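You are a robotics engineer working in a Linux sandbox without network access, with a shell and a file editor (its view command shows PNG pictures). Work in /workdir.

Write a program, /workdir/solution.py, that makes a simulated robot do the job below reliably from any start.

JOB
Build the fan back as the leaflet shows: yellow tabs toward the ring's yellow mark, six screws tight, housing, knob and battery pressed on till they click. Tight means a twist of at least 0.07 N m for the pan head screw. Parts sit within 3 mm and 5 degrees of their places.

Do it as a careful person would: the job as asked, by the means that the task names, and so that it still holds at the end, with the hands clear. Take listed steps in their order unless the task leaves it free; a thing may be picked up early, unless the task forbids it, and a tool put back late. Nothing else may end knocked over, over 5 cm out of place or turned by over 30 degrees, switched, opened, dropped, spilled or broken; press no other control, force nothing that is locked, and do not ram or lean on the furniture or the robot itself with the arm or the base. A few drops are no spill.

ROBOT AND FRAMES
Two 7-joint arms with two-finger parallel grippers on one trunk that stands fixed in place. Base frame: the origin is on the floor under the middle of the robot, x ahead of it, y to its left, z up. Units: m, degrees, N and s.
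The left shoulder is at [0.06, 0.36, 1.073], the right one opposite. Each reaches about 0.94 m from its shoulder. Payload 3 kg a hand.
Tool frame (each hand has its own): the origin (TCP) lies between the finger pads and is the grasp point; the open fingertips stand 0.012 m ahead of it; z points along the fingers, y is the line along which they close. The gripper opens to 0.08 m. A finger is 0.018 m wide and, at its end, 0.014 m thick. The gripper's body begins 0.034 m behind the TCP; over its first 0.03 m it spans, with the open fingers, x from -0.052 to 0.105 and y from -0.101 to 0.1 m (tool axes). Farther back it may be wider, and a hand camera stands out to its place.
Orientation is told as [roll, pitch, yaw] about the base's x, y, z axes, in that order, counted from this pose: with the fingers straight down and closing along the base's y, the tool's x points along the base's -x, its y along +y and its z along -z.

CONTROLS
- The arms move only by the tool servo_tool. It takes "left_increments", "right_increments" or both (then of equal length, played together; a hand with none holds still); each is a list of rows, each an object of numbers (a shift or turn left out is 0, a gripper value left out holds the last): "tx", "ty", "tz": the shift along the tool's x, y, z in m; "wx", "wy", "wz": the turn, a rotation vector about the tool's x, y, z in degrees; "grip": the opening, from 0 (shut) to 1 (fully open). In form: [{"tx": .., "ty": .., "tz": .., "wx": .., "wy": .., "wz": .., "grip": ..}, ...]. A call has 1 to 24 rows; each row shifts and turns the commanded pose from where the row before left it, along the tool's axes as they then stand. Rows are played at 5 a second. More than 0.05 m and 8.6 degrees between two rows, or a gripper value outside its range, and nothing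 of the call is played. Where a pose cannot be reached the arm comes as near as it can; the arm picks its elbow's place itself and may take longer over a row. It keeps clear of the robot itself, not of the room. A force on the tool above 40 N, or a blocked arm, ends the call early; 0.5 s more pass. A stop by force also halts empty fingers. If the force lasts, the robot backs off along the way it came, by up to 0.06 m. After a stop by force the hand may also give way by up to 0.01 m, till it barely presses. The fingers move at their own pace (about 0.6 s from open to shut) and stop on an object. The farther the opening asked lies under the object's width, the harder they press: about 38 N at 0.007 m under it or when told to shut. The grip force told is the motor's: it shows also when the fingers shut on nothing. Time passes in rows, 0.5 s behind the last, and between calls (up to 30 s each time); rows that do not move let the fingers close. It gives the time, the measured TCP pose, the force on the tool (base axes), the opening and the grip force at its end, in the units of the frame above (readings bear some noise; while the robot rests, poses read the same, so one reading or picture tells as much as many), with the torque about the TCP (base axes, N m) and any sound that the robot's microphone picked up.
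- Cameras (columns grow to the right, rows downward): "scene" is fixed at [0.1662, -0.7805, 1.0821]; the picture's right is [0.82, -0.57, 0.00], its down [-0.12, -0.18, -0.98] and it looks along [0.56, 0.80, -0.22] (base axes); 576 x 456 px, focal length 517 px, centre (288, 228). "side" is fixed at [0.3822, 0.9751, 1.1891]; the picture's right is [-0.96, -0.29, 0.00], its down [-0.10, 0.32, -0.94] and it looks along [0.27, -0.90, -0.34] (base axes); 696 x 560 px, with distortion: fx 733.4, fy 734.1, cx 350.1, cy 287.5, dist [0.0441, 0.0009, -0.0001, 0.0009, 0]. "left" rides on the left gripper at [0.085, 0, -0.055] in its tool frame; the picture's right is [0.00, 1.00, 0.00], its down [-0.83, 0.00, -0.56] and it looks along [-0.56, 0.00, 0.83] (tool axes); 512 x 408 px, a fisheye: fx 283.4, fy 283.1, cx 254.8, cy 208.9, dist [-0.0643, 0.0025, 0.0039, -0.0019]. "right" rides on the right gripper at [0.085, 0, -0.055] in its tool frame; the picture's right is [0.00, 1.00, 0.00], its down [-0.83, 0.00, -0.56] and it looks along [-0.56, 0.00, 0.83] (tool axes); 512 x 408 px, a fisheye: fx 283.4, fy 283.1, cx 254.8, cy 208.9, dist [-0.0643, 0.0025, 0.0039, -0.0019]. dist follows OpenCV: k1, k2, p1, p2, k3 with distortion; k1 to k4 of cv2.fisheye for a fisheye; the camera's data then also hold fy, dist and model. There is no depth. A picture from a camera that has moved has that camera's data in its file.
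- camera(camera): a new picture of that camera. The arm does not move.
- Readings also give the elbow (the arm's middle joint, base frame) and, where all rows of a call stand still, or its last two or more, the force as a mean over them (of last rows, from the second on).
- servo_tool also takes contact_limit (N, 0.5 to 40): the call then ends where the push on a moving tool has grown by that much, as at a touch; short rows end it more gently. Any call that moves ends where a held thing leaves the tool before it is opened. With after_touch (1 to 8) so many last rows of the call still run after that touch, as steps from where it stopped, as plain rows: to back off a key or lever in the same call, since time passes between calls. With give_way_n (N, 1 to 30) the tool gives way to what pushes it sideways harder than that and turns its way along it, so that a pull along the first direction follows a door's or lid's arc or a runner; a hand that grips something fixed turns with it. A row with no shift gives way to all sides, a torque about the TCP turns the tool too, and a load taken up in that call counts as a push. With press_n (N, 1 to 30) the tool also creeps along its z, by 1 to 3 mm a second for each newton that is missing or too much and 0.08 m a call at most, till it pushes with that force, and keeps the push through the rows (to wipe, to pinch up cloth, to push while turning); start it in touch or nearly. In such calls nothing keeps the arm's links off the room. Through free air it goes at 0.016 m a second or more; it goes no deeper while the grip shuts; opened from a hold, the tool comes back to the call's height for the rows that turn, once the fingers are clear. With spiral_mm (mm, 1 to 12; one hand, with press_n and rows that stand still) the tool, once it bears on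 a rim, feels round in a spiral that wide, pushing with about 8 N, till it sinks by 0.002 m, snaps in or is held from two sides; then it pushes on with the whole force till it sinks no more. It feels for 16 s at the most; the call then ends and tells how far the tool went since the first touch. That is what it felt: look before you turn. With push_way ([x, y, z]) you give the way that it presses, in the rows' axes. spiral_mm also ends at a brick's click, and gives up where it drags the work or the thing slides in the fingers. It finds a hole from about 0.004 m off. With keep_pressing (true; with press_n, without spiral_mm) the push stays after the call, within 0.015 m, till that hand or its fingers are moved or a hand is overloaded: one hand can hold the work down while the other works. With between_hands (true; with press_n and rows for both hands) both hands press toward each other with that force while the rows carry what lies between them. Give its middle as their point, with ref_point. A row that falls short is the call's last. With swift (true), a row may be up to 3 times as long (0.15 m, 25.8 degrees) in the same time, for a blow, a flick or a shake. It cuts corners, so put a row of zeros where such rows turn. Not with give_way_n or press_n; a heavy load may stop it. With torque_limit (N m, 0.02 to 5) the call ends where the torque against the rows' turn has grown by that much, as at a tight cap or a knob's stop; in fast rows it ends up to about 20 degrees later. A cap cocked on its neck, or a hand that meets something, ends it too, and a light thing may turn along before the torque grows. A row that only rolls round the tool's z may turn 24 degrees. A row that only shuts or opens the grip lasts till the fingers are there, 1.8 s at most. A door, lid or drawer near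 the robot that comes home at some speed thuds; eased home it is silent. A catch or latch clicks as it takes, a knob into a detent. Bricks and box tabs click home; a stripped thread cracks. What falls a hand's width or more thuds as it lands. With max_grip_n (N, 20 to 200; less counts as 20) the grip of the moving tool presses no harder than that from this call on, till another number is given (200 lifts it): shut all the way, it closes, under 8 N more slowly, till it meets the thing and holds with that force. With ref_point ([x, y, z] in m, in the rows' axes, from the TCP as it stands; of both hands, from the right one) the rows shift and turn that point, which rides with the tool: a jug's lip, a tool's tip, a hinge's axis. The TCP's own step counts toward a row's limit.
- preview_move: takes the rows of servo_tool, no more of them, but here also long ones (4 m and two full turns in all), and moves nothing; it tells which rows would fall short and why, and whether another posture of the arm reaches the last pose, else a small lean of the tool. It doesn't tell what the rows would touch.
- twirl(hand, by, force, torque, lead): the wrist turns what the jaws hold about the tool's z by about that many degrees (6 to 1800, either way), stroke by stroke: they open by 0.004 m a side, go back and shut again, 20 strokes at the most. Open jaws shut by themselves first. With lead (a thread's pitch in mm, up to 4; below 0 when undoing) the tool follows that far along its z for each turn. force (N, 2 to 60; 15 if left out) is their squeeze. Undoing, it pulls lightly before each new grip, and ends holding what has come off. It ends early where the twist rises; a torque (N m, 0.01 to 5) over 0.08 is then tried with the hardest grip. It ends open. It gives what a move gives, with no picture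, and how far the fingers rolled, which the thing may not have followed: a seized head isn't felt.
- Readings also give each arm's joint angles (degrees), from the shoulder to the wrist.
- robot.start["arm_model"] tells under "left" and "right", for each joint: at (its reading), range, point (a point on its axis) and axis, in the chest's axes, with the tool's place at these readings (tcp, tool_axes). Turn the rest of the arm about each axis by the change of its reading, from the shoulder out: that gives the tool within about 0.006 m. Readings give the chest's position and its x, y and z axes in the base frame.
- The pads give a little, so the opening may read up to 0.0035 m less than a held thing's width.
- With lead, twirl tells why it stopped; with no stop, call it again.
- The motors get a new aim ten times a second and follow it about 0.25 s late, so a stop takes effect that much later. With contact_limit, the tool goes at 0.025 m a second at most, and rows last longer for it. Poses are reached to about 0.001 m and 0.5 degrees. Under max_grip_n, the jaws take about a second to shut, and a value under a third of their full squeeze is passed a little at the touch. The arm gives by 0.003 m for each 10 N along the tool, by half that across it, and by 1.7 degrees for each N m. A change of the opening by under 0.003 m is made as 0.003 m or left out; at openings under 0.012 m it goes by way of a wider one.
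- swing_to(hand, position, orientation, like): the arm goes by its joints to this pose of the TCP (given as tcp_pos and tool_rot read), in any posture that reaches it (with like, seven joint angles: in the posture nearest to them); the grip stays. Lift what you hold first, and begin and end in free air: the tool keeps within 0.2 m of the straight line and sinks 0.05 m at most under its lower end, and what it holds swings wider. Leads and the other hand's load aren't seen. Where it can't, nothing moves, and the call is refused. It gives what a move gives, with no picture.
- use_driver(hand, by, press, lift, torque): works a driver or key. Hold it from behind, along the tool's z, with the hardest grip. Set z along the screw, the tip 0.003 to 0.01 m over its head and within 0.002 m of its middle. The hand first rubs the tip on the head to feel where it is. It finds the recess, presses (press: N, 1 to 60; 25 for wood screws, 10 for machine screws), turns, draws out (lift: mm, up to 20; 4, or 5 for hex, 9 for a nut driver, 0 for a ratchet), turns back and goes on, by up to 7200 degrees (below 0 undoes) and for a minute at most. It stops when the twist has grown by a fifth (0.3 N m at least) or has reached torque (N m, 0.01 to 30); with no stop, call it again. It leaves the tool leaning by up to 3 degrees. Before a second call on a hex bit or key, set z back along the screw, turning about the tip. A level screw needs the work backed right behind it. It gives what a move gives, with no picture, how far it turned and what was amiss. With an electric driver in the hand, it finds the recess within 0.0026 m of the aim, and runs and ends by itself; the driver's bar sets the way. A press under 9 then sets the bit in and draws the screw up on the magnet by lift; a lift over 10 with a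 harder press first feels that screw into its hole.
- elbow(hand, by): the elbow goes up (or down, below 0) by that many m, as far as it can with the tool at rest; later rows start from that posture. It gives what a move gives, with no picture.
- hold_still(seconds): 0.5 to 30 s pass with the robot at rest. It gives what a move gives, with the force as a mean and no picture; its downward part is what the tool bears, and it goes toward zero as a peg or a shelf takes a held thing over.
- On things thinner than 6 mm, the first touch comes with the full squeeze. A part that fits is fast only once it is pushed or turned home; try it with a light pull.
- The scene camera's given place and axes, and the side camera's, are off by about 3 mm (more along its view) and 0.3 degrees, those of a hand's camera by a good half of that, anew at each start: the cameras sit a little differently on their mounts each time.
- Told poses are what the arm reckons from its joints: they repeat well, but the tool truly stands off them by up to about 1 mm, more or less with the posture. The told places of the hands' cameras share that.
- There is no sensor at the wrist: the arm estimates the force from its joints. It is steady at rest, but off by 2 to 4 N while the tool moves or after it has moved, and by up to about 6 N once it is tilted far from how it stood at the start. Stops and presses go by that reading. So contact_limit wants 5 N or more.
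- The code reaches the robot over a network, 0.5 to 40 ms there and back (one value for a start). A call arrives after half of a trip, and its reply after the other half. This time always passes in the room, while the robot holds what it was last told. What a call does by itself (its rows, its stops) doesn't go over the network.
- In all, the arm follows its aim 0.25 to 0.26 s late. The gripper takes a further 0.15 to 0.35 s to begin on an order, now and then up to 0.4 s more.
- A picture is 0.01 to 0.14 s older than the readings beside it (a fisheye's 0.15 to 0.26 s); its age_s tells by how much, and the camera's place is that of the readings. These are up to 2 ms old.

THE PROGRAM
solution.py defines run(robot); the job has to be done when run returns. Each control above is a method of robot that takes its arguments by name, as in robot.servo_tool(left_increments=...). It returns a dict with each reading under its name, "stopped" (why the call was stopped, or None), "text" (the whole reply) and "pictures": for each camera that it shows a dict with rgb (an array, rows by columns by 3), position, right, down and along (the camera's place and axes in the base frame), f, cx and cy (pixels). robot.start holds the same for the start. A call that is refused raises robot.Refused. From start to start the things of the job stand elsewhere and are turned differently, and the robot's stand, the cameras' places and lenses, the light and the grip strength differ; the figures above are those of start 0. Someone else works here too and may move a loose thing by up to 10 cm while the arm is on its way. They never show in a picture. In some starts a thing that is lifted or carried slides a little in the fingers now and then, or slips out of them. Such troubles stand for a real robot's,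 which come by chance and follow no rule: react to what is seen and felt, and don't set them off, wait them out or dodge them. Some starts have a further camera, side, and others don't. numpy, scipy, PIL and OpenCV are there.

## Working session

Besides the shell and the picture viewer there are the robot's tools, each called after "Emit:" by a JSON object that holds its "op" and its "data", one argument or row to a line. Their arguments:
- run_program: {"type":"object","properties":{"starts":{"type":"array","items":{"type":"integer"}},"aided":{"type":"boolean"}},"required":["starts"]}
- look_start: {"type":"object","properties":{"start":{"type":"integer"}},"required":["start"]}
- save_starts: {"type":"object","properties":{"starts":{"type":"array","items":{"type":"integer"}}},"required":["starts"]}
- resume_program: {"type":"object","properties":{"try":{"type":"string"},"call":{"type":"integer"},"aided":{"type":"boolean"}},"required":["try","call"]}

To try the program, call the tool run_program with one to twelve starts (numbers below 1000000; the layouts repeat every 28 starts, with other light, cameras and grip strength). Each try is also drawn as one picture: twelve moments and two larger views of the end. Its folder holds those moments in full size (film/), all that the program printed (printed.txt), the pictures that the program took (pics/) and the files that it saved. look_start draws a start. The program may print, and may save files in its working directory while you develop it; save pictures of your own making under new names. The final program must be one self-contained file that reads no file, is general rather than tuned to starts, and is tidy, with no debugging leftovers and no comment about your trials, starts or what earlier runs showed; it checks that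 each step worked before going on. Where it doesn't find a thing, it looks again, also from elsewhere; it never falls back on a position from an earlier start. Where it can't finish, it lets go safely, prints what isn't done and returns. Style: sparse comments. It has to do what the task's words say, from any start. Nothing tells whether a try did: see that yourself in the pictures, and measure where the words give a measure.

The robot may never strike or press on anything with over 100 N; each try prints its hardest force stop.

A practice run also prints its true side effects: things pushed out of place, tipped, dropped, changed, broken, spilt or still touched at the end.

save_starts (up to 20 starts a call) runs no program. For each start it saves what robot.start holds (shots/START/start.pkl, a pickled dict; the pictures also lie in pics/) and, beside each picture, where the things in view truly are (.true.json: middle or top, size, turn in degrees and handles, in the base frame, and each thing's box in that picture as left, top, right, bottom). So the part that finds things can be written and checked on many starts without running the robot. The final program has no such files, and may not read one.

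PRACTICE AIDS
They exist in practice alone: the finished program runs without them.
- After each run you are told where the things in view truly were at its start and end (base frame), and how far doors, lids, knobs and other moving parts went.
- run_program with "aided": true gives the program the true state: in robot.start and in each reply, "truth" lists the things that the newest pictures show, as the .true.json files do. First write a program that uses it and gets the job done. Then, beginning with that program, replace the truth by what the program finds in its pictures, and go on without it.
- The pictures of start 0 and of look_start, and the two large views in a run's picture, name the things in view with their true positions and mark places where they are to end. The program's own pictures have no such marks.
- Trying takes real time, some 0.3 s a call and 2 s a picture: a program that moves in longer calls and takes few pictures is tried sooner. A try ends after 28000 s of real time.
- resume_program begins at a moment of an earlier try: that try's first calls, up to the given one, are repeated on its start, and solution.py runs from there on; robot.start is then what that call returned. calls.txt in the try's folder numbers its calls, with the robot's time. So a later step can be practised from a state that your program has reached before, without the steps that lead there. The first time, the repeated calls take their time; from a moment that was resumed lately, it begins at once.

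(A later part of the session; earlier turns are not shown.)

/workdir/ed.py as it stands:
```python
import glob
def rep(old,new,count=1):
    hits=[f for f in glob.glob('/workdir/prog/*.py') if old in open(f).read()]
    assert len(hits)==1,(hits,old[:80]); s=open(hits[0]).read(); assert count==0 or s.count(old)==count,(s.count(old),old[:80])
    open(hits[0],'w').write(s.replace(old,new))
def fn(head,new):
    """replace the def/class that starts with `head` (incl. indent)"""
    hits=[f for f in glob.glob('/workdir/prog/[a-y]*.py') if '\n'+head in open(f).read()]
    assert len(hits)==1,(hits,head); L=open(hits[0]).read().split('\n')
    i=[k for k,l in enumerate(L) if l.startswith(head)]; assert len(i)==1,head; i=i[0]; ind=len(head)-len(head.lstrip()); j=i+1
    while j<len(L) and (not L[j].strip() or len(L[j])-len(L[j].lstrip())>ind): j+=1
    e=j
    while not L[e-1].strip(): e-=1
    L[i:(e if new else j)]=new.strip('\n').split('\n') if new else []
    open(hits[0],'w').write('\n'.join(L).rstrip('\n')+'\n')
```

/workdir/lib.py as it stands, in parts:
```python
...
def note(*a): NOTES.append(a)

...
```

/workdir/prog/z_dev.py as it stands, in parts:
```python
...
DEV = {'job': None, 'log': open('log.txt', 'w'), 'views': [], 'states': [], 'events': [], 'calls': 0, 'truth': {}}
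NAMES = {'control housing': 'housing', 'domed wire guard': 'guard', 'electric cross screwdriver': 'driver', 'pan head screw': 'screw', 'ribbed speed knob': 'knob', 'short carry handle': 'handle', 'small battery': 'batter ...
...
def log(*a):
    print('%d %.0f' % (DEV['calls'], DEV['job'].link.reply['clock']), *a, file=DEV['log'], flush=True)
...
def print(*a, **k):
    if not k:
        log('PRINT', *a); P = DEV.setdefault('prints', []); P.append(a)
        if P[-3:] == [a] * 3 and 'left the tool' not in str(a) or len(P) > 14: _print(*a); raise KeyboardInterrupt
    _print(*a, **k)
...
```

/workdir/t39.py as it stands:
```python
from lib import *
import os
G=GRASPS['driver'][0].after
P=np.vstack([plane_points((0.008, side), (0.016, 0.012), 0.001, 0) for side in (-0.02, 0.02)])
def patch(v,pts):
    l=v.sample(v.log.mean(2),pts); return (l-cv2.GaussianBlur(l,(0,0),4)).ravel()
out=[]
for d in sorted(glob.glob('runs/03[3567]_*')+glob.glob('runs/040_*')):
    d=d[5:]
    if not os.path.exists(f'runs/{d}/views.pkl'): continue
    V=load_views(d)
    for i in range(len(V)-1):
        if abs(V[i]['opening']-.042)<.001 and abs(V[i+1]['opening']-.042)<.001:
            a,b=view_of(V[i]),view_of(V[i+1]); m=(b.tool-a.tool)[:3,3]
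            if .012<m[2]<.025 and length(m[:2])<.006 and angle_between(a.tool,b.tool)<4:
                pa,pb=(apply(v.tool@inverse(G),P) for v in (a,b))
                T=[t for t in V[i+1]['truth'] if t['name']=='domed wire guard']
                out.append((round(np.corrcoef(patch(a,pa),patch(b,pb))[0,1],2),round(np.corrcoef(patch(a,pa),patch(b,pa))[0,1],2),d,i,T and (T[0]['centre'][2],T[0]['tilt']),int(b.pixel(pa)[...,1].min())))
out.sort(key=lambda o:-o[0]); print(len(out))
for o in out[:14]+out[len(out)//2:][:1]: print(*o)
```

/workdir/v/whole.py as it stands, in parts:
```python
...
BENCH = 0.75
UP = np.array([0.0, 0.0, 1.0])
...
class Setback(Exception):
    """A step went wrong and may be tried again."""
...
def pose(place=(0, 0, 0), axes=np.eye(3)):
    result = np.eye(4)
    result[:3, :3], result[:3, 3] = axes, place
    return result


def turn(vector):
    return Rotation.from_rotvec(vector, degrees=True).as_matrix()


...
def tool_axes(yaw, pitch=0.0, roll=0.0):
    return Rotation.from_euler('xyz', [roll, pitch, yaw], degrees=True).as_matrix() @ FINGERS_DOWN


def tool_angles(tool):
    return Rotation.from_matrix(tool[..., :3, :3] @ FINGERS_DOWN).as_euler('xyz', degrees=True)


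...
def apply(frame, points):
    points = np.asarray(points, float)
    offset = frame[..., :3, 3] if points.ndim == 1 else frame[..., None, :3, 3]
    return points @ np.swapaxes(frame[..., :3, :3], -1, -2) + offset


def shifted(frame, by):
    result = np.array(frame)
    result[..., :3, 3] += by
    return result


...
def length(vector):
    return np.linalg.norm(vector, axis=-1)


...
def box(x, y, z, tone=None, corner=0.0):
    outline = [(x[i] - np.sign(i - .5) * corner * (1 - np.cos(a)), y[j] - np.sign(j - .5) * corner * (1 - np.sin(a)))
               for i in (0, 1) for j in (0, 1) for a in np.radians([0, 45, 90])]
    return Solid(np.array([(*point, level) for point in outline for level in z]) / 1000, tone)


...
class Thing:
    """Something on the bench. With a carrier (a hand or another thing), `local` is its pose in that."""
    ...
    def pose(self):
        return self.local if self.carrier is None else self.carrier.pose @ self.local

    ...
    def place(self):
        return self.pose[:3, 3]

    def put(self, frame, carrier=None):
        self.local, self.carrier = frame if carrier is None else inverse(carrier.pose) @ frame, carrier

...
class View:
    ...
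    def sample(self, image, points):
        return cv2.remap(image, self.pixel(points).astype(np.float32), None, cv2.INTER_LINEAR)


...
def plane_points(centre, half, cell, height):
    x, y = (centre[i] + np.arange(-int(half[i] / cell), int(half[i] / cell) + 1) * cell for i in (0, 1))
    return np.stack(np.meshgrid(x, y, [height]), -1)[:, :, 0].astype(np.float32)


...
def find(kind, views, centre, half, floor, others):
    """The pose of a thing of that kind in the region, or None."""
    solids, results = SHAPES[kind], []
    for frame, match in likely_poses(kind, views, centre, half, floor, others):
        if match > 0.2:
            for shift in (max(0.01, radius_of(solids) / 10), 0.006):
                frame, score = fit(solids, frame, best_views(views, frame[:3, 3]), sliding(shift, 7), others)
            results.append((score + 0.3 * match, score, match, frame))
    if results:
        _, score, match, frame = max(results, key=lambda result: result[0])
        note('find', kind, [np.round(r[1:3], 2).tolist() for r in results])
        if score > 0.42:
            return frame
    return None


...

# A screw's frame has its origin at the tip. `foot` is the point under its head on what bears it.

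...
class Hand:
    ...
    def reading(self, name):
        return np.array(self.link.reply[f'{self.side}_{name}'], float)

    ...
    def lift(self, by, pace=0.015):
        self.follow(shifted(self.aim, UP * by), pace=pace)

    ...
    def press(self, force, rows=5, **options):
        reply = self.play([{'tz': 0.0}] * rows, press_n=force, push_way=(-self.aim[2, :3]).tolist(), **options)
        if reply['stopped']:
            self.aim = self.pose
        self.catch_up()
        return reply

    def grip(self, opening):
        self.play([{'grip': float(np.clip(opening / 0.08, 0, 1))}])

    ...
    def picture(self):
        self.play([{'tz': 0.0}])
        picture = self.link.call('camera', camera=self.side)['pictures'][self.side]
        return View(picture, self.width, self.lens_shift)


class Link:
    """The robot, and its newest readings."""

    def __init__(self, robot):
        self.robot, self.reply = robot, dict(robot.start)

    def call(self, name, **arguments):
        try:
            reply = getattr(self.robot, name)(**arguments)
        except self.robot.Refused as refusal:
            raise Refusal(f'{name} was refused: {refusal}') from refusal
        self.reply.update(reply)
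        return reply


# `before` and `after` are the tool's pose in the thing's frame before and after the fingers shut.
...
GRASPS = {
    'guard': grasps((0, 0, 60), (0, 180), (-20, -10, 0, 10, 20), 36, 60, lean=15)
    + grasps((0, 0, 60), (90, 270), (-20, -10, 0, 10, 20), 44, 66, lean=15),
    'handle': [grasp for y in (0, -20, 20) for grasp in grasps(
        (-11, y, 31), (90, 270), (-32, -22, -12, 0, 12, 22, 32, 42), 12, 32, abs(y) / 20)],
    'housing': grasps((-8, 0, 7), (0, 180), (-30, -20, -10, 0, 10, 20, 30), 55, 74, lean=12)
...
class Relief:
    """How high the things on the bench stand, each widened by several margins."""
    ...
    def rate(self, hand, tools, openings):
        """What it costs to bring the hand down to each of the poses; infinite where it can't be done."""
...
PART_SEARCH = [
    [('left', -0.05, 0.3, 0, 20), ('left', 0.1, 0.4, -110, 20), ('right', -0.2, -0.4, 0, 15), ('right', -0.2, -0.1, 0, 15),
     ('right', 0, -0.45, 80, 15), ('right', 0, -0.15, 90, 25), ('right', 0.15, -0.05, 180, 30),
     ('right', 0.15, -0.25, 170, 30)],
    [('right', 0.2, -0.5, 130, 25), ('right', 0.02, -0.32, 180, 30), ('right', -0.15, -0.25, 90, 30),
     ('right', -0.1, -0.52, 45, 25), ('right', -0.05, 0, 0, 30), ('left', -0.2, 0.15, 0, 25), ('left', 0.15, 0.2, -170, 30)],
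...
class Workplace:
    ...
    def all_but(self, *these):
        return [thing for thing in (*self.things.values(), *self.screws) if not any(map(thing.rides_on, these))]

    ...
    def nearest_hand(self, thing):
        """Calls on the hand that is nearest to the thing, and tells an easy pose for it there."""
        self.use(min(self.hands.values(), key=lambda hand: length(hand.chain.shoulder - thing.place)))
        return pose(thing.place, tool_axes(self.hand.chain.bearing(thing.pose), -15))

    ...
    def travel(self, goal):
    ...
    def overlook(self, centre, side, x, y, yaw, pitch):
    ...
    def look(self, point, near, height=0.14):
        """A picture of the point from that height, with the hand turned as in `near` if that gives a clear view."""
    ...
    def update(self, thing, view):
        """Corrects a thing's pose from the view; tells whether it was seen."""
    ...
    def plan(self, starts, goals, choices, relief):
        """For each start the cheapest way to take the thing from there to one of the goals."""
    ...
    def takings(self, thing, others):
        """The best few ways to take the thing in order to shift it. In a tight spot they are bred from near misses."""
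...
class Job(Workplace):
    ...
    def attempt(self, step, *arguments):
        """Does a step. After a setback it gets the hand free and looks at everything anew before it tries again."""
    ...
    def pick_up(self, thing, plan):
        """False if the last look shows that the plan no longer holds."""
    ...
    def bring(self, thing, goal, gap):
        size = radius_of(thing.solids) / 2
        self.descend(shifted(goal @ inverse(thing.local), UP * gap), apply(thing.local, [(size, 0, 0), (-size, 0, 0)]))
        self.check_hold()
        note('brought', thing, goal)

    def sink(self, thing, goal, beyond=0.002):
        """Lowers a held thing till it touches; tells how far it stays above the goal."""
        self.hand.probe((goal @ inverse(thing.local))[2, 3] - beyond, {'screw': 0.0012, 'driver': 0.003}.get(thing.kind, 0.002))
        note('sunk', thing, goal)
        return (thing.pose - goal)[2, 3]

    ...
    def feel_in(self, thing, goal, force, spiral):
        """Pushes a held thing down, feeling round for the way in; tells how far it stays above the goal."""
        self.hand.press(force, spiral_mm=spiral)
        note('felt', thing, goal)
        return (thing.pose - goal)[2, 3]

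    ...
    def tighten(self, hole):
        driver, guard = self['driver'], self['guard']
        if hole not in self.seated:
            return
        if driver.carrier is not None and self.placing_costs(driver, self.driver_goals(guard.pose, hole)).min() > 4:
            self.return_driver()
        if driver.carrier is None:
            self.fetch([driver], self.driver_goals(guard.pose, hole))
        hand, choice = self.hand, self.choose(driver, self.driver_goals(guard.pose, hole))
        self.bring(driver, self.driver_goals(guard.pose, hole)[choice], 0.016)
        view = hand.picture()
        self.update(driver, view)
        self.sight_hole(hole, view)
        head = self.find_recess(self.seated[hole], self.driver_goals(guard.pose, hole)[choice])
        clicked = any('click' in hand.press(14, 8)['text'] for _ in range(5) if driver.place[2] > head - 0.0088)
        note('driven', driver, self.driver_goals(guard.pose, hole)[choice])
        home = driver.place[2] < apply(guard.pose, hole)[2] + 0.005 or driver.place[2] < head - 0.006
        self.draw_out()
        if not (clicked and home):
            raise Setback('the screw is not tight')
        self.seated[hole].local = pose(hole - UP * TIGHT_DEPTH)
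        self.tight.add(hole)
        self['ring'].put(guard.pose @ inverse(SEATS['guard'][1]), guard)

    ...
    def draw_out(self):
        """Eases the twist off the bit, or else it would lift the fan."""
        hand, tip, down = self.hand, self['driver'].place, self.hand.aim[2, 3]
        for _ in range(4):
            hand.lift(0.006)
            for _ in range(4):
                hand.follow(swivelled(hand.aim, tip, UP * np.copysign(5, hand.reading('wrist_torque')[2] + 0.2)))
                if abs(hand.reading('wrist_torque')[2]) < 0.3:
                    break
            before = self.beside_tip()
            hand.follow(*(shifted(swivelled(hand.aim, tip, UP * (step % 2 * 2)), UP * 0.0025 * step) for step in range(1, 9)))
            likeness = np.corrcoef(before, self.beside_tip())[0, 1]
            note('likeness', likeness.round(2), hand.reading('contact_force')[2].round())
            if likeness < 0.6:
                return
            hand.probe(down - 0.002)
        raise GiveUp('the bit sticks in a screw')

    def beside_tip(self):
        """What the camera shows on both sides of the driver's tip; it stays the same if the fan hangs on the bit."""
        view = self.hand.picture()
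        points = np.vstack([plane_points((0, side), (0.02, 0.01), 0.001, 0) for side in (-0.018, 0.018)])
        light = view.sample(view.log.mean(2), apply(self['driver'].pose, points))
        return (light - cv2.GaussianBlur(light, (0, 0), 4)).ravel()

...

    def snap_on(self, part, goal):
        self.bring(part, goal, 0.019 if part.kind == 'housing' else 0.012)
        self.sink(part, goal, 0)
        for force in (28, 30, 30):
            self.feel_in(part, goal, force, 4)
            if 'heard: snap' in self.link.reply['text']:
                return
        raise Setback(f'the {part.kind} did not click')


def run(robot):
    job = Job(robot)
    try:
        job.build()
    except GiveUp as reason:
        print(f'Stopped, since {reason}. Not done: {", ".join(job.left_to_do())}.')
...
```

```bash
cd /workdir && export OMP_NUM_THREADS=1 OPENBLAS_NUM_THREADS=1; sed -i 's/out.sort(key=lambda o:-o\[0\])/out.sort(key=lambda o:o[1]-o[0])/' t39.py; timeout 550 python3 t39.py | head -5
cat > e1.py <<'E'
from ed import *
rep("""        self.robot, self.reply = robot, dict(robot.start)
""","""        self.robot, self.reply, self.sounds = robot, dict(robot.start), ''
""")
rep("""        self.reply.update(reply)
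        return reply
""","""        self.reply.update(reply)
        self.sounds += ' '.join(line for line in reply['text'].splitlines() if 'heard' in line)
        return reply
""")
rep('"""The robot, and its newest readings."""','"""The robot, its newest readings, and what it has heard."""')
fn('    def snap_on(', '''
    def snap_on(self, part, goal):
        self.bring(part, goal, 0.019 if part.kind == 'housing' else 0.012)
        self.link.sounds = ''
        self.sink(part, goal, 0)
        for _ in range(4):
            if (part.pose - goal)[2, 3] > 0.004:
                self.feel_in(part, goal, 28, 4)
            else:
                self.hand.press(30, 10)
                note('felt', part, goal)
            if 'snap' in self.link.sounds:
                return
        raise Setback(f'the {part.kind} did not click')
''')
rep("""            before = self.beside_tip()
""","""            before = hand.picture()
""")
rep("""            likeness = np.corrcoef(before, self.beside_tip())[0, 1]
            note('likeness', likeness.round(2), hand.reading('contact_force')[2].round())
            if likeness < 0.6:
                return
""","""            if not rose_with_bit(before, hand.picture()):
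                return
""")
fn('    def beside_tip(', '')
rep('''# A screw's frame has its origin''','''def rose_with_bit(before, after):
    """Whether what lies on both sides of the driver's tip has moved with the hand between two views."""
    def texture(view, tool):
        light = view.sample(view.log.mean(2), apply(pose(tool[:3, 3], turn(UP * tool_angles(tool)[2])), points))
        return (light - cv2.GaussianBlur(light, (0, 0), 4)).ravel()
    points = np.vstack([plane_points((0.008, side), (0.016, 0.012), 0.001, -0.196) for side in (-0.02, 0.02)])
    _, moved, stayed = np.corrcoef([texture(before, before.tool), texture(after, after.tool), texture(after, before.tool)])[0]
    note('likeness', moved.round(2), stayed.round(2))
    return moved > stayed + 0.25


# A screw's frame has its origin''')
rep("""        self.draw_out()
        if not (clicked and home):
""","""        askew = (apply(guard.pose, hole) - driver.place) * (1, 1, 0)
        if clicked and length(askew) > 0.003:
            driver.put(shifted(driver.pose, askew * 0.8), hand)
        self.draw_out()
        if not (clicked and home):
""")
rep("""        if score > 0.42:
            return frame
    return None""","""        if score > (0.45 if kind in ('guard', 'ring') else 0.53):
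            return frame
    return None""")
E
python3 e1.py; python3 -c "
from lib import *
print(GRASPS['driver'][0].after.round(4))"; cat exp/onguard.py; cat build.py
```

```text
121
0.77 -0.01 040_start156 82 (0.83, 3) 11
0.38 0.32 036_start103 99 (0.822, 0) 15
0.09 0.18 040_start146 107 (0.822, 0) 16
0.43 0.55 040_start161 89 (0.822, 0) 12
[[-0.866   0.      0.5     0.    ]
 [ 0.      1.      0.      0.    ]
 [-0.5     0.     -0.866   0.1963]
 [ 0.      0.      0.      1.    ]]

def build(self):
    self.attempt(self.mount, 'guard')
    guard = self['guard']; rng = np.random.default_rng(int(guard.place[0] * 1e6))
    def shake(k):
        handle = self['handle']; relief = Relief(self.all_but(handle)); hand = self.hands['right']
        for _ in range(3000):
            dice = rng.uniform(-1, 1, 10)
            if k % 2: dice[8] = 0
            else: dice[3] *= .2
            g = rough_grasp('handle', dice)
            if g and (abs(dice[3]) > .5 or abs(dice[8]) > .5) and relief.rate(hand, (handle.pose @ g.before)[None], g.opening)[0] < 1.5: break
        log('grasp', tool_angles(g.before).round(), 'off', mm((g.before - g.after)[:3, 3]), 'open', mm(g.opening))
        if self.pick_up(handle, Plan(0, hand, g, None)): self.put_away(handle)
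    def drop(r):
        screw = min(self.loose_screws(), key=lambda s: self.takings(s, self.all_but(s))[0].cost)
        plan = self.takings(screw, self.all_but(screw))[0]
        if not self.pick_up(screw, plan): return
        a = rng.uniform(0, 2 * np.pi); p = guard.place + (r / 1000 * np.cos(a), r / 1000 * np.sin(a), 0.088)
        tools = np.array([pinch(p * 1000, y, q) for y in range(0, 360, 30) for q in (0, -20, 20)])
        self.travel(tools[Relief(self.all_but(screw)).rate(self.hand, tools, 0.03).argmin()])
        self.hand.grip(0.03); screw.put(screw.pose); self.in_doubt = True
    def back():
        for screw in self.loose_screws():
            if screw.place[2] > .8:
                self.loose_screws = lambda: [screw] * (screw.carrier is None)
                try: self.stand_screw()
                finally: del self.loose_screws
    for r in (34, 70, 45):
        self.attempt(drop, r); self.attempt(back)
    for k in range(6): self.attempt(shake, k)
Job.build = build
"""build.py final | dev [stop=STEP] [resume=RUNDIR:CALL]"""
import sys, glob, re, pickle, base64, zlib
src=''.join(open(f).read() for f in sorted(glob.glob('/workdir/prog/[a-y]_*.py')))
o=dict(a.split('=') for a in sys.argv[2:])
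if sys.argv[1]=='final':
    src=''.join(l for l in src.splitlines(True) if not l.lstrip().startswith('note('))
else:
    res=None
    if 'resume' in o:
        d,c=o['resume'].split(':'); s=[s for s in pickle.load(open(glob.glob(f'/workdir/runs/{d}/states.pkl')[0],'rb'))['states'] if s['calls']==int(c)][0]
        res=base64.b64encode(zlib.compress(pickle.dumps(s))).decode()
    src+=f'\nSTOP={o.get("stop")!r}\nRESUME={res!r}\n'+open('/workdir/prog/z_dev.py').read()
if 'exp' in o: src+=open('/workdir/exp/'+o['exp']+'.py').read()
compile(src,'s','exec'); open('/workdir/solution.py','w').write(src); print(len(src.splitlines()),'lines')
```

```bash
cd /workdir && export OMP_NUM_THREADS=1 OPENBLAS_NUM_THREADS=1; cat > exp/drops.py <<'E'

def build(self):
    self.attempt(self.mount, 'guard')
    guard = self['guard']; rng = np.random.default_rng(int(guard.place[0] * 1e7))
    def drop(name):
        part = self[name]; plan = self.takings(part, self.all_but(part))[0]
        if not plan.hand or not self.pick_up(part, plan): return
        wild = rng.random() < .55; t = rng.uniform(.1, .5) if wild else rng.uniform(.3, 1)
        p = part.place + (guard.place - part.place) * t; p[2] = BENCH + .13 + .06 * t + rng.uniform(0, .03)
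        tools = np.array([pose(p + UP * up, tool_axes(y, 44 if wild else tool_angles(self.hand.pose)[1], 0)) for y in range(0, 360, 30) for up in (0, .03)])
        c = Relief(self.all_but(part)).rate(self.hand, tools, 0.08) + rng.uniform(0, .5, len(tools))
        self.travel(tools[c.argmin()]); log('drop', name, wild, round(t, 2))
        self.hand.grip(0.08); del self.things[name]
    for name in ('handle', 'housing', 'battery', 'knob'):
        try: drop(name)
        except Setback as e:
            log('PRINT', e); self.hand.grip(.08); self.things.pop(name, None); self.hand.lift(.06)
    self.things['lid'] = Thing('backdrop', pose((*guard.place[:2], BENCH)), [box((-300, 300), (-500, 200), (0, 60))])
    middle = self['jig'].place[:2]; log('views', len(DEV['views']))
    for stop in PART_SEARCH[0] + PART_SEARCH[1]: self.overlook(middle, *stop)
    for n, t in list(DEV['truth'].items()):
        if NAMES.get(n) in ('handle', 'housing', 'battery', 'knob'):
            spot = Thing('knob', pose(t['centre'])); near = self.nearest_hand(spot); log('close', NAMES[n], len(DEV['views']), t['centre'], t['yaw'], t['tilt'])
            for yaw in (-80, 0, 80):
                with suppress(Setback): self.look(spot.place, pose(spot.place, tool_axes(tool_angles(near)[2] + yaw, 10)), 0.19)
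    del self.things['lid']; raise KeyboardInterrupt
Job.build = build
E
python3 build.py dev exp=drops
```

```text
2092 lines
```

Emit:
{"op": "run_program", "data": {
  "starts": [1,3,5,9,11,13,15,17,18,19],
  "aided": true
}}

```text
start 1: the program ran to its end; ended at 424 s after 327 calls; force stops 0; side effects: none; picture: runs/041_start1/film.png
truly, at the start (base frame, m): domed wire guard middle [0.781, 0.404, 0.787], turned 130.0 degrees; short carry handle middle [0.896, -0.17, 0.773], turned -131.0 degrees; pan head screw middle [0.559, 0.002, 0.754], turned 110.0 degrees; pan head screw middle [0.638, -0.126, 0.753], turned 176.0 degrees; pan head screw middle [0.578, -0.135, 0.754], turned -165.0 degrees; pan head screw middle [0.621, -0.404, 0.754], turned 77.0 degrees; pan head screw middle [0.788, -0.18, 0.754], turned -41.0 degrees; pan head screw middle [0.585, -0.227, 0.753], turned 1.0 degrees; control housing middle [0.788, -0.343, 0.766], turned 57.0 degrees; ribbed speed knob middle [0.797, -0.216, 0.758], turned 2.0 degrees; small battery middle [0.619, -0.311, 0.772], turned 118.0 degrees; electric cross screwdriver middle [0.879, -0.283, 0.909], turned -90.0 degrees; way bar (green end pushed in: it drives in; red: o middle [0.874, -0.283, 0.858], slid to 0.005 (shut -0.005, open 0.005); cross screwdriver middle [0.88, -0.366, 0.851], turned -90.0 degrees; electric cross screwdriver shaft middle [0.88, -0.283, 0.805], turned to -0.0 degrees (shut 0.0, open 360.0); rim ring middle [0.755, 0.05, 0.778], turned -90.0 degrees
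truly, at the end (base frame, m): domed wire guard middle [0.755, 0.049, 0.822], turned -90.0 degrees; short carry handle middle [0.876, -0.157, 0.773], turned -133.0 degrees; pan head screw middle [0.559, 0.002, 0.754], turned 110.0 degrees; pan head screw middle [0.638, -0.126, 0.753], turned 176.0 degrees; pan head screw middle [0.578, -0.135, 0.754], turned -165.0 degrees; pan head screw middle [0.621, -0.404, 0.754], turned 77.0 degrees; pan head screw middle [0.788, -0.18, 0.754], turned -41.0 degrees; pan head screw middle [0.585, -0.227, 0.753], turned 1.0 degrees; control housing middle [0.78, -0.034, 0.86], turned 90.0 degrees; ribbed speed knob middle [0.983, -0.089, 0.761], turned 173.0 degrees; small battery middle [0.619, -0.311, 0.772], turned 118.0 degrees; way bar (green end pushed in: it drives in; red: o middle [0.874, -0.283, 0.858], slid to 0.005 (shut -0.005, open 0.005); electric cross screwdriver middle [0.879, -0.283, 0.909], turned -90.0 degrees; cross screwdriver middle [0.88, -0.366, 0.851], turned -90.0 degrees; electric cross screwdriver shaft middle [0.88, -0.283, 0.805], turned to -0.0 degrees (shut 0.0, open 360.0); rim ring middle [0.755, 0.05, 0.778], turned -90.0 degrees
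truly, parts that move: way bar (green end pushed in: it drives in; red: o slides from -5 (shut) to 5 (open) mm: 5 at the start, 5 to 5 on the way, 5 at the end; electric cross screwdriver shaft turns from 0 (shut) to 360 (open) degrees: -0 at the start, -0 to -0 on the way, -0 at the end

start 3: the program ran to its end; ended at 430 s after 325 calls; force stops 0; side effects: none; picture: runs/041_start3/film.png
truly, at the start (base frame, m): domed wire guard middle [0.728, 0.336, 0.787], turned 124.0 degrees; short carry handle middle [0.914, -0.194, 0.773], turned -102.0 degrees; pan head screw middle [0.568, -0.013, 0.754], turned -5.0 degrees; pan head screw middle [0.618, -0.322, 0.754], turned -131.0 degrees; pan head screw middle [0.62, -0.4, 0.754], turned -151.0 degrees; pan head screw middle [0.77, -0.46, 0.753], turned 110.0 degrees; pan head screw middle [0.709, -0.332, 0.754], turned 62.0 degrees; pan head screw middle [0.557, -0.242, 0.754], turned 12.0 degrees; control housing middle [0.775, -0.345, 0.766], turned -80.0 degrees; ribbed speed knob middle [0.628, -0.181, 0.758], turned -46.0 degrees; small battery middle [0.633, -0.25, 0.772], turned -87.0 degrees; rim ring middle [0.755, 0.0, 0.778], turned -90.0 degrees; electric cross screwdriver middle [0.879, -0.333, 0.909], turned -90.0 degrees; way bar (green end pushed in: it drives in; red: o middle [0.874, -0.333, 0.858], slid to 0.005 (shut -0.005, open 0.005)
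truly, at the end (base frame, m): domed wire guard middle [0.756, -0.001, 0.822], turned -90.0 degrees; short carry handle middle [0.94, -0.144, 0.768], turned 149.0 degrees; pan head screw middle [0.568, -0.013, 0.754], turned -5.0 degrees; pan head screw middle [0.618, -0.322, 0.754], turned -131.0 degrees; pan head screw middle [0.62, -0.4, 0.754], turned -151.0 degrees; pan head screw middle [0.77, -0.46, 0.753], turned 110.0 degrees; pan head screw middle [0.709, -0.332, 0.753], turned 115.0 degrees; pan head screw middle [0.557, -0.242, 0.754], turned 12.0 degrees; control housing middle [0.739, -0.053, 0.869], turned 48.0 degrees; ribbed speed knob middle [0.75, -0.062, 0.887], turned 18.0 degrees; small battery middle [0.633, -0.25, 0.772], turned -87.0 degrees; way bar (green end pushed in: it drives in; red: o middle [0.874, -0.333, 0.858], slid to 0.005 (shut -0.005, open 0.005); electric cross screwdriver middle [0.879, -0.333, 0.909], turned -90.0 degrees; electric cross screwdriver shaft middle [0.88, -0.333, 0.805], turned to -0.0 degrees (shut 0.0, open 360.0); cross screwdriver middle [0.88, -0.416, 0.851], turned -90.0 degrees; rim ring middle [0.755, 0.0, 0.778], turned -90.0 degrees
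truly, parts that move: way bar (green end pushed in: it drives in; red: o slides from -5 (shut) to 5 (open) mm: 5 at the start, 5 to 5 on the way, 5 at the end; electric cross screwdriver shaft turns from 0 (shut) to 360 (open) degrees: -0 at the start, -0 to -0 on the way, -0 at the end

start 5: the program ran to its end; ended at 415 s after 327 calls; force stops 0; side effects: none; picture: runs/041_start5/film.png
truly, at the start (base frame, m): domed wire guard middle [0.585, 0.438, 0.787], turned -5.0 degrees; short carry handle middle [0.777, -0.109, 0.773], turned 94.0 degrees; pan head screw middle [0.648, -0.078, 0.754], turned 155.0 degrees; pan head screw middle [0.476, -0.127, 0.754], turned 88.0 degrees; pan head screw middle [0.803, -0.031, 0.754], turned 179.0 degrees; pan head screw middle [0.484, -0.225, 0.753], turned -101.0 degrees; pan head screw middle [0.637, -0.116, 0.754], turned 42.0 degrees; pan head screw middle [0.404, -0.137, 0.754], turned -2.0 degrees; control housing middle [0.622, -0.256, 0.766], turned -53.0 degrees; ribbed speed knob middle [0.48, -0.08, 0.758], turned -40.0 degrees; small battery middle [0.467, -0.322, 0.772], turned 112.0 degrees; rim ring middle [0.605, 0.1, 0.778], turned -90.0 degrees; electric cross screwdriver middle [0.729, -0.233, 0.909], turned -90.0 degrees; way bar (green end pushed in: it drives in; red: o middle [0.724, -0.233, 0.858], slid to 0.005 (shut -0.005, open 0.005); cross screwdriver middle [0.73, -0.316, 0.851], turned -90.0 degrees; leaflet middle [0.94, 0.224, 0.883], turned -84.0 degrees
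truly, at the end (base frame, m): domed wire guard middle [0.604, 0.099, 0.822], turned -90.0 degrees; short carry handle middle [0.656, 0.065, 0.868], turned -71.0 degrees; pan head screw middle [0.646, -0.078, 0.754], turned -143.0 degrees; pan head screw middle [0.476, -0.127, 0.754], turned 88.0 degrees; pan head screw middle [0.803, -0.032, 0.753], turned -127.0 degrees; pan head screw middle [0.484, -0.225, 0.753], turned -101.0 degrees; pan head screw middle [0.643, -0.084, 0.753], turned -122.0 degrees; pan head screw middle [0.404, -0.137, 0.754], turned -2.0 degrees; control housing middle [0.677, -0.127, 0.766], turned -123.0 degrees; ribbed speed knob middle [0.583, -0.245, 0.761], turned -159.0 degrees; small battery middle [0.49, -0.265, 0.775], turned -150.0 degrees; way bar (green end pushed in: it drives in; red: o middle [0.724, -0.233, 0.858], slid to 0.005 (shut -0.005, open 0.005); electric cross screwdriver middle [0.729, -0.233, 0.909], turned -90.0 degrees; cross screwdriver middle [0.73, -0.316, 0.851], turned -90.0 degrees; electric cross screwdriver shaft middle [0.73, -0.233, 0.805], turned to -0.0 degrees (shut 0.0, open 360.0); rim ring middle [0.604, 0.099, 0.778], turned -90.0 degrees
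truly, parts that move: way bar (green end pushed in: it drives in; red: o slides from -5 (shut) to 5 (open) mm: 5 at the start, 5 to 5 on the way, 5 at the end; electric cross screwdriver shaft turns from 0 (shut) to 360 (open) degrees: -0 at the start, -0 to -0 on the way, -0 at the end

start 9: the program ran to its end; ended at 188 s after 140 calls; force stops 1, the hardest at 61 N; side effects: fb guard is still touched; picture: runs/041_start9/film.png
truly, at the start (base frame, m): domed wire guard middle [0.701, 0.322, 0.787], turned -114.0 degrees; short carry handle middle [0.901, -0.204, 0.773], turned -93.0 degrees; pan head screw middle [0.874, -0.155, 0.754], turned -16.0 degrees; pan head screw middle [0.804, -0.231, 0.754], turned 95.0 degrees; pan head screw middle [0.598, -0.163, 0.753], turned -111.0 degrees; pan head screw middle [0.888, -0.107, 0.754], turned -173.0 degrees; pan head screw middle [0.565, -0.201, 0.754], turned 66.0 degrees; control housing middle [0.693, -0.424, 0.766], turned 99.0 degrees; ribbed speed knob middle [0.549, -0.274, 0.758], turned 90.0 degrees; small battery middle [0.583, -0.434, 0.772], turned -109.0 degrees; rim ring middle [0.705, 0.0, 0.778], turned -90.0 degrees; electric cross screwdriver middle [0.829, -0.333, 0.909], turned -90.0 degrees; way bar (green end pushed in: it drives in; red: o middle [0.824, -0.333, 0.858], slid to 0.005 (shut -0.005, open 0.005); cross screwdriver middle [0.83, -0.416, 0.851], turned -90.0 degrees; electric cross screwdriver shaft middle [0.83, -0.333, 0.805], turned to -0.0 degrees (shut 0.0, open 360.0)
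truly, at the end (base frame, m): domed wire guard middle [0.685, 0.261, 0.835], turned -90.0 degrees; short carry handle middle [0.901, -0.204, 0.773], turned -93.0 degrees; pan head screw middle [0.874, -0.155, 0.754], turned -16.0 degrees; pan head screw middle [0.804, -0.231, 0.754], turned 95.0 degrees; pan head screw middle [0.888, -0.107, 0.754], turned -173.0 degrees; pan head screw middle [0.565, -0.201, 0.754], turned 66.0 degrees; control housing middle [0.693, -0.424, 0.766], turned 99.0 degrees; ribbed speed knob middle [0.549, -0.274, 0.758], turned 90.0 degrees; small battery middle [0.583, -0.434, 0.772], turned -109.0 degrees; rim ring middle [0.705, 0.0, 0.778], turned -90.0 degrees; leaflet middle [1.018, 0.06, 0.883], turned -88.0 degrees
truly, parts that move: way bar (green end pushed in: it drives in; red: o slides from -5 (shut) to 5 (open) mm: 5 at the start, 5 to 5 on the way, 5 at the end; electric cross screwdriver shaft turns from 0 (shut) to 360 (open) degrees: -0 at the start, -0 to -0 on the way, -0 at the end
mount: the hand met something on its way down
mount: stopped (left hand): the force on the tool passed its limit at 61 N (the readings are from after the stop); the commanded pose is now the measured one
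mount: the hand met something on its way down
mount: the hand met something on its way down
mount: the hand met something on its way down

start 11: the program ran to its end; ended at 409 s after 321 calls; force stops 0; side effects: none; picture: runs/041_start11/film.png
truly, at the start (base frame, m): domed wire guard middle [0.689, 0.539, 0.787], turned -43.0 degrees; short carry handle middle [0.765, -0.076, 0.773], turned -93.0 degrees; pan head screw middle [0.465, -0.039, 0.754], turned 10.0 degrees; pan head screw middle [0.558, -0.13, 0.754], turned -160.0 degrees; pan head screw middle [0.55, -0.092, 0.754], turned 9.0 degrees; pan head screw middle [0.662, -0.16, 0.754], turned 174.0 degrees; pan head screw middle [0.607, -0.191, 0.754], turned 80.0 degrees; control housing middle [0.692, -0.251, 0.766], turned -98.0 degrees; ribbed speed knob middle [0.69, -0.354, 0.758], turned -128.0 degrees; small battery middle [0.514, -0.209, 0.772], turned -24.0 degrees; rim ring middle [0.655, 0.15, 0.778], turned -90.0 degrees; electric cross screwdriver middle [0.779, -0.183, 0.909], turned -90.0 degrees; cross screwdriver middle [0.78, -0.266, 0.851], turned -90.0 degrees; way bar (green end pushed in: it drives in; red: o middle [0.774, -0.183, 0.858], slid to 0.005 (shut -0.005, open 0.005); electric cross screwdriver shaft middle [0.78, -0.183, 0.805], turned to -0.0 degrees (shut 0.0, open 360.0)
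truly, at the end (base frame, m): domed wire guard middle [0.656, 0.15, 0.822], turned -90.0 degrees; short carry handle middle [0.806, -0.038, 0.768], turned 127.0 degrees; pan head screw middle [0.756, -0.022, 0.753], turned -42.0 degrees; pan head screw middle [0.465, -0.039, 0.754], turned 10.0 degrees; pan head screw middle [0.558, -0.13, 0.754], turned -160.0 degrees; pan head screw middle [0.55, -0.092, 0.754], turned 9.0 degrees; pan head screw middle [0.662, -0.16, 0.754], turned 174.0 degrees; pan head screw middle [0.607, -0.191, 0.754], turned 80.0 degrees; control housing middle [0.671, 0.089, 0.86], turned -149.0 degrees; ribbed speed knob middle [0.729, -0.212, 0.759], turned -8.0 degrees; small battery middle [0.514, -0.209, 0.772], turned -24.0 degrees; way bar (green end pushed in: it drives in; red: o middle [0.774, -0.183, 0.858], slid to 0.005 (shut -0.005, open 0.005); electric cross screwdriver middle [0.779, -0.183, 0.909], turned -90.0 degrees; cross screwdriver middle [0.78, -0.266, 0.851], turned -90.0 degrees; electric cross screwdriver shaft middle [0.78, -0.183, 0.805], turned to -0.0 degrees (shut 0.0, open 360.0); rim ring middle [0.655, 0.15, 0.778], turned -90.0 degrees
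truly, parts that move: way bar (green end pushed in: it drives in; red: o slides from -5 (shut) to 5 (open) mm: 5 at the start, 5 to 5 on the way, 5 at the end; electric cross screwdriver shaft turns from 0 (shut) to 360 (open) degrees: -0 at the start, -0 to -0 on the way, -0 at the end

start 13: the program ran to its end; ended at 374 s after 288 calls; force stops 0; side effects: fb knob on the floor; picture: runs/041_start13/film.png
truly, at the start (base frame, m): domed wire guard middle [0.799, 0.456, 0.787], turned -74.0 degrees; short carry handle middle [0.892, -0.088, 0.773], turned 78.0 degrees; pan head screw middle [0.605, -0.087, 0.754], turned 9.0 degrees; pan head screw middle [0.584, -0.173, 0.754], turned -95.0 degrees; pan head screw middle [0.643, -0.113, 0.754], turned -123.0 degrees; pan head screw middle [0.586, -0.254, 0.754], turned 122.0 degrees; control housing middle [0.771, -0.273, 0.766], turned -95.0 degrees; ribbed speed knob middle [0.671, -0.208, 0.758], turned -102.0 degrees; small battery middle [0.647, -0.405, 0.772], turned 100.0 degrees; rim ring middle [0.755, 0.1, 0.778], turned -90.0 degrees; electric cross screwdriver middle [0.879, -0.233, 0.909], turned -90.0 degrees; cross screwdriver middle [0.88, -0.316, 0.851], turned -90.0 degrees; way bar (green end pushed in: it drives in; red: o middle [0.874, -0.233, 0.858], slid to 0.005 (shut -0.005, open 0.005)
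truly, at the end (base frame, m): domed wire guard middle [0.755, 0.099, 0.822], turned -90.0 degrees; short carry handle middle [0.969, -0.15, 0.773], turned 176.0 degrees; pan head screw middle [0.807, -0.127, 0.754], turned -54.0 degrees; pan head screw middle [0.605, -0.087, 0.754], turned 9.0 degrees; pan head screw middle [0.584, -0.173, 0.754], turned -95.0 degrees; pan head screw middle [0.643, -0.113, 0.754], turned -123.0 degrees; pan head screw middle [0.586, -0.254, 0.754], turned 122.0 degrees; pan head screw middle [0.795, -0.092, 0.754], turned 8.0 degrees; control housing middle [0.794, -0.256, 0.766], turned 82.0 degrees; ribbed speed knob middle [0.182, 0.218, 0.009], turned -169.0 degrees; small battery middle [0.672, -0.256, 0.772], turned 86.0 degrees; way bar (green end pushed in: it drives in; red: o middle [0.874, -0.233, 0.858], slid to 0.005 (shut -0.005, open 0.005); electric cross screwdriver middle [0.879, -0.233, 0.909], turned -90.0 degrees; cross screwdriver middle [0.88, -0.316, 0.851], turned -90.0 degrees; electric cross screwdriver shaft middle [0.88, -0.233, 0.805], turned to -0.0 degrees (shut 0.0, open 360.0); rim ring middle [0.755, 0.1, 0.778], turned -90.0 degrees
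truly, parts that move: way bar (green end pushed in: it drives in; red: o slides from -5 (shut) to 5 (open) mm: 5 at the start, 5 to 5 on the way, 5 at the end; electric cross screwdriver shaft turns from 0 (shut) to 360 (open) degrees: -0 at the start, -0 to -0 on the way, -0 at the end

start 15: the program ran to its end; ended at 387 s after 318 calls; force stops 0; side effects: none; picture: runs/041_start15/film.png
truly, at the start (base frame, m): domed wire guard middle [0.602, 0.585, 0.787], turned 15.0 degrees; short carry handle middle [0.654, -0.015, 0.773], turned 163.0 degrees; pan head screw middle [0.613, -0.306, 0.754], turned -154.0 degrees; pan head screw middle [0.794, 0.032, 0.754], turned 163.0 degrees; pan head screw middle [0.439, -0.228, 0.754], turned -53.0 degrees; pan head screw middle [0.518, -0.207, 0.754], turned -20.0 degrees; pan head screw middle [0.722, 0.008, 0.754], turned -18.0 degrees; pan head screw middle [0.594, -0.275, 0.754], turned 33.0 degrees; control housing middle [0.608, -0.179, 0.766], turned -89.0 degrees; ribbed speed knob middle [0.505, 0.01, 0.758], turned 78.0 degrees; small battery middle [0.483, -0.09, 0.772], turned -46.0 degrees; electric cross screwdriver middle [0.729, -0.133, 0.909], turned -90.0 degrees; cross screwdriver middle [0.73, -0.216, 0.851], turned -90.0 degrees; way bar (green end pushed in: it drives in; red: o middle [0.724, -0.133, 0.858], slid to 0.005 (shut -0.005, open 0.005); rim ring middle [0.605, 0.2, 0.778], turned -90.0 degrees; electric cross screwdriver shaft middle [0.73, -0.133, 0.805], turned to -0.0 degrees (shut 0.0, open 360.0)
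truly, at the end (base frame, m): domed wire guard middle [0.604, 0.199, 0.822], turned -90.0 degrees; short carry handle middle [0.732, 0.012, 0.775], turned -55.0 degrees; pan head screw middle [0.613, -0.306, 0.754], turned -154.0 degrees; pan head screw middle [0.794, 0.032, 0.754], turned 163.0 degrees; pan head screw middle [0.439, -0.228, 0.754], turned -53.0 degrees; pan head screw middle [0.518, -0.207, 0.754], turned -20.0 degrees; pan head screw middle [0.734, 0.005, 0.753], turned 34.0 degrees; pan head screw middle [0.594, -0.275, 0.754], turned 33.0 degrees; control housing middle [0.611, 0.004, 0.781], turned -21.0 degrees; ribbed speed knob middle [0.439, 0.04, 0.758], turned 21.0 degrees; small battery middle [0.495, -0.004, 0.772], turned -54.0 degrees; rim ring middle [0.604, 0.199, 0.778], turned -90.0 degrees; way bar (green end pushed in: it drives in; red: o middle [0.724, -0.133, 0.858], slid to 0.005 (shut -0.005, open 0.005); electric cross screwdriver middle [0.729, -0.133, 0.909], turned -90.0 degrees; electric cross screwdriver shaft middle [0.73, -0.133, 0.805], turned to -0.0 degrees (shut 0.0, open 360.0); cross screwdriver middle [0.73, -0.216, 0.851], turned -90.0 degrees
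truly, parts that move: way bar (green end pushed in: it drives in; red: o slides from -5 (shut) to 5 (open) mm: 5 at the start, 5 to 5 on the way, 5 at the end; electric cross screwdriver shaft turns from 0 (shut) to 360 (open) degrees: -0 at the start, -0 to -0 on the way, -0 at the end

start 17: the program ran to its end; ended at 422 s after 334 calls; force stops 0; side effects: none; picture: runs/041_start17/film.png
truly, at the start (base frame, m): domed wire guard middle [0.524, 0.42, 0.787], turned 9.0 degrees; short carry handle middle [0.63, -0.156, 0.773], turned -131.0 degrees; pan head screw middle [0.601, -0.239, 0.754], turned 30.0 degrees; pan head screw middle [0.488, -0.253, 0.754], turned -35.0 degrees; pan head screw middle [0.461, -0.345, 0.754], turned -91.0 degrees; pan head screw middle [0.74, -0.038, 0.753], turned 5.0 degrees; pan head screw middle [0.728, -0.139, 0.754], turned -19.0 degrees; pan head screw middle [0.398, -0.286, 0.753], turned -108.0 degrees; control housing middle [0.566, -0.35, 0.766], turned -106.0 degrees; ribbed speed knob middle [0.373, -0.328, 0.758], turned 162.0 degrees; small battery middle [0.439, -0.162, 0.772], turned 81.0 degrees; electric cross screwdriver middle [0.679, -0.283, 0.909], turned -90.0 degrees; cross screwdriver middle [0.68, -0.366, 0.851], turned -90.0 degrees; way bar (green end pushed in: it drives in; red: o middle [0.674, -0.283, 0.858], slid to 0.005 (shut -0.005, open 0.005); rim ring middle [0.555, 0.05, 0.778], turned -90.0 degrees; electric cross screwdriver shaft middle [0.68, -0.283, 0.805], turned to -0.0 degrees (shut 0.0, open 360.0)
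truly, at the end (base frame, m): domed wire guard middle [0.556, 0.05, 0.822], turned -90.0 degrees; short carry handle middle [0.61, -0.189, 0.768], turned -4.0 degrees; pan head screw middle [0.616, -0.257, 0.753], turned 12.0 degrees; pan head screw middle [0.466, -0.169, 0.753], turned -10.0 degrees; pan head screw middle [0.461, -0.345, 0.754], turned -91.0 degrees; pan head screw middle [0.74, -0.038, 0.753], turned 5.0 degrees; pan head screw middle [0.728, -0.139, 0.754], turned -19.0 degrees; pan head screw middle [0.398, -0.286, 0.753], turned -108.0 degrees; control housing middle [0.536, -0.273, 0.766], turned 24.0 degrees; ribbed speed knob middle [0.585, -0.206, 0.759], turned 152.0 degrees; small battery middle [0.439, -0.162, 0.772], turned 81.0 degrees; way bar (green end pushed in: it drives in; red: o middle [0.674, -0.283, 0.858], slid to 0.005 (shut -0.005, open 0.005); rim ring middle [0.555, 0.05, 0.778], turned -90.0 degrees; electric cross screwdriver middle [0.679, -0.283, 0.909], turned -90.0 degrees; electric cross screwdriver shaft middle [0.68, -0.283, 0.805], turned to -0.0 degrees (shut 0.0, open 360.0); cross screwdriver middle [0.68, -0.366, 0.851], turned -90.0 degrees
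truly, parts that move: way bar (green end pushed in: it drives in; red: o slides from -5 (shut) to 5 (open) mm: 5 at the start, 5 to 5 on the way, 5 at the end; electric cross screwdriver shaft turns from 0 (shut) to 360 (open) degrees: -0 at the start, -0 to -0 on the way, -0 at the end

start 18: the program ran to its end; ended at 708 s after 490 calls; force stops 0; side effects: none; picture: runs/041_start18/film.png
truly, at the start (base frame, m): domed wire guard middle [0.702, 0.404, 0.787], turned 163.0 degrees; short carry handle middle [0.736, -0.223, 0.773], turned -86.0 degrees; pan head screw middle [0.504, -0.2, 0.754], turned -70.0 degrees; pan head screw middle [0.481, -0.333, 0.754], turned 48.0 degrees; pan head screw middle [0.464, -0.19, 0.754], turned -79.0 degrees; pan head screw middle [0.846, -0.167, 0.754], turned -165.0 degrees; pan head screw middle [0.508, -0.294, 0.753], turned -160.0 degrees; pan head screw middle [0.471, -0.295, 0.754], turned -125.0 degrees; control housing middle [0.66, -0.402, 0.766], turned -85.0 degrees; ribbed speed knob middle [0.856, -0.059, 0.758], turned -166.0 degrees; small battery middle [0.57, -0.388, 0.772], turned 151.0 degrees; electric cross screwdriver middle [0.779, -0.333, 0.909], turned -90.0 degrees; cross screwdriver middle [0.78, -0.416, 0.851], turned -90.0 degrees; way bar (green end pushed in: it drives in; red: o middle [0.774, -0.333, 0.858], slid to 0.005 (shut -0.005, open 0.005); rim ring middle [0.655, 0.0, 0.778], turned -90.0 degrees; electric cross screwdriver shaft middle [0.78, -0.333, 0.805], turned to -0.0 degrees (shut 0.0, open 360.0)
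truly, at the end (base frame, m): domed wire guard middle [0.657, 0.001, 0.822], turned -90.0 degrees; short carry handle middle [0.777, -0.179, 0.768], turned 96.0 degrees; pan head screw middle [0.504, -0.2, 0.754], turned -70.0 degrees; pan head screw middle [0.481, -0.333, 0.754], turned 48.0 degrees; pan head screw middle [0.464, -0.19, 0.754], turned -79.0 degrees; pan head screw middle [0.846, -0.167, 0.754], turned -165.0 degrees; pan head screw middle [0.508, -0.294, 0.753], turned -160.0 degrees; pan head screw middle [0.471, -0.295, 0.754], turned -125.0 degrees; control housing middle [0.662, -0.364, 0.766], turned 32.0 degrees; ribbed speed knob middle [0.884, 0.02, 0.761], turned 35.0 degrees; small battery middle [0.569, -0.389, 0.772], turned 148.0 degrees; cross screwdriver middle [0.78, -0.416, 0.851], turned -90.0 degrees; way bar (green end pushed in: it drives in; red: o middle [0.774, -0.333, 0.858], slid to 0.005 (shut -0.005, open 0.005); electric cross screwdriver middle [0.779, -0.333, 0.909], turned -90.0 degrees; electric cross screwdriver shaft middle [0.78, -0.333, 0.805], turned to -0.0 degrees (shut 0.0, open 360.0); rim ring middle [0.657, 0.0, 0.778], turned -90.0 degrees
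truly, parts that move: way bar (green end pushed in: it drives in; red: o slides from -5 (shut) to 5 (open) mm: 5 at the start, 5 to 5 on the way, 5 at the end; electric cross screwdriver shaft turns from 0 (shut) to 360 (open) degrees: -0 at the start, -0 to -0 on the way, -0 at the end
mount: stopped (left hand): the held thing left the tool; the commanded pose is now the measured one
mount: the guard does not go into its place

start 19: the program ran to its end; ended at 444 s after 352 calls; force stops 0; side effects: none; picture: runs/041_start19/film.png
truly, at the start (base frame, m): domed wire guard middle [0.694, 0.422, 0.787], turned -127.0 degrees; short carry handle middle [0.791, -0.124, 0.773], turned -90.0 degrees; pan head screw middle [0.771, -0.072, 0.754], turned -125.0 degrees; pan head screw middle [0.585, -0.272, 0.754], turned -163.0 degrees; pan head screw middle [0.617, -0.177, 0.754], turned -84.0 degrees; pan head screw middle [0.766, -0.177, 0.754], turned -73.0 degrees; pan head screw middle [0.869, -0.08, 0.754], turned 125.0 degrees; control housing middle [0.719, -0.263, 0.766], turned -84.0 degrees; ribbed speed knob middle [0.529, -0.226, 0.758], turned -112.0 degrees; small battery middle [0.598, -0.342, 0.772], turned -92.0 degrees; electric cross screwdriver middle [0.829, -0.233, 0.909], turned -90.0 degrees; cross screwdriver middle [0.83, -0.316, 0.851], turned -90.0 degrees; rim ring middle [0.705, 0.1, 0.778], turned -90.0 degrees; way bar (green end pushed in: it drives in; red: o middle [0.824, -0.233, 0.858], slid to 0.005 (shut -0.005, open 0.005); electric cross screwdriver shaft middle [0.83, -0.233, 0.805], turned to -0.0 degrees (shut 0.0, open 360.0)
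truly, at the end (base frame, m): domed wire guard middle [0.707, 0.1, 0.822], turned -90.0 degrees; short carry handle middle [0.702, -0.181, 0.768], turned -47.0 degrees; pan head screw middle [0.771, -0.072, 0.753], turned -178.0 degrees; pan head screw middle [0.585, -0.272, 0.754], turned -163.0 degrees; pan head screw middle [0.617, -0.177, 0.754], turned -84.0 degrees; pan head screw middle [0.825, -0.074, 0.753], turned 109.0 degrees; pan head screw middle [0.757, -0.252, 0.754], turned -128.0 degrees; pan head screw middle [0.869, -0.08, 0.754], turned 125.0 degrees; control housing middle [0.726, -0.274, 0.772], turned 28.0 degrees; ribbed speed knob middle [0.633, -0.202, 0.759], turned -175.0 degrees; small battery middle [0.687, 0.039, 0.865], turned 149.0 degrees; rim ring middle [0.706, 0.1, 0.778], turned -90.0 degrees; electric cross screwdriver middle [0.829, -0.233, 0.909], turned -90.0 degrees; way bar (green end pushed in: it drives in; red: o middle [0.824, -0.233, 0.858], slid to 0.005 (shut -0.005, open 0.005); leaflet middle [0.992, 0.043, 0.883], turned -91.0 degrees; electric cross screwdriver shaft middle [0.83, -0.233, 0.805], turned to -0.0 degrees (shut 0.0, open 360.0)
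truly, parts that move: way bar (green end pushed in: it drives in; red: o slides from -5 (shut) to 5 (open) mm: 5 at the start, 5 to 5 on the way, 5 at the end; electric cross screwdriver shaft turns from 0 (shut) to 360 (open) degrees: -0 at the start, -0 to -0 on the way, -0 at the end
```

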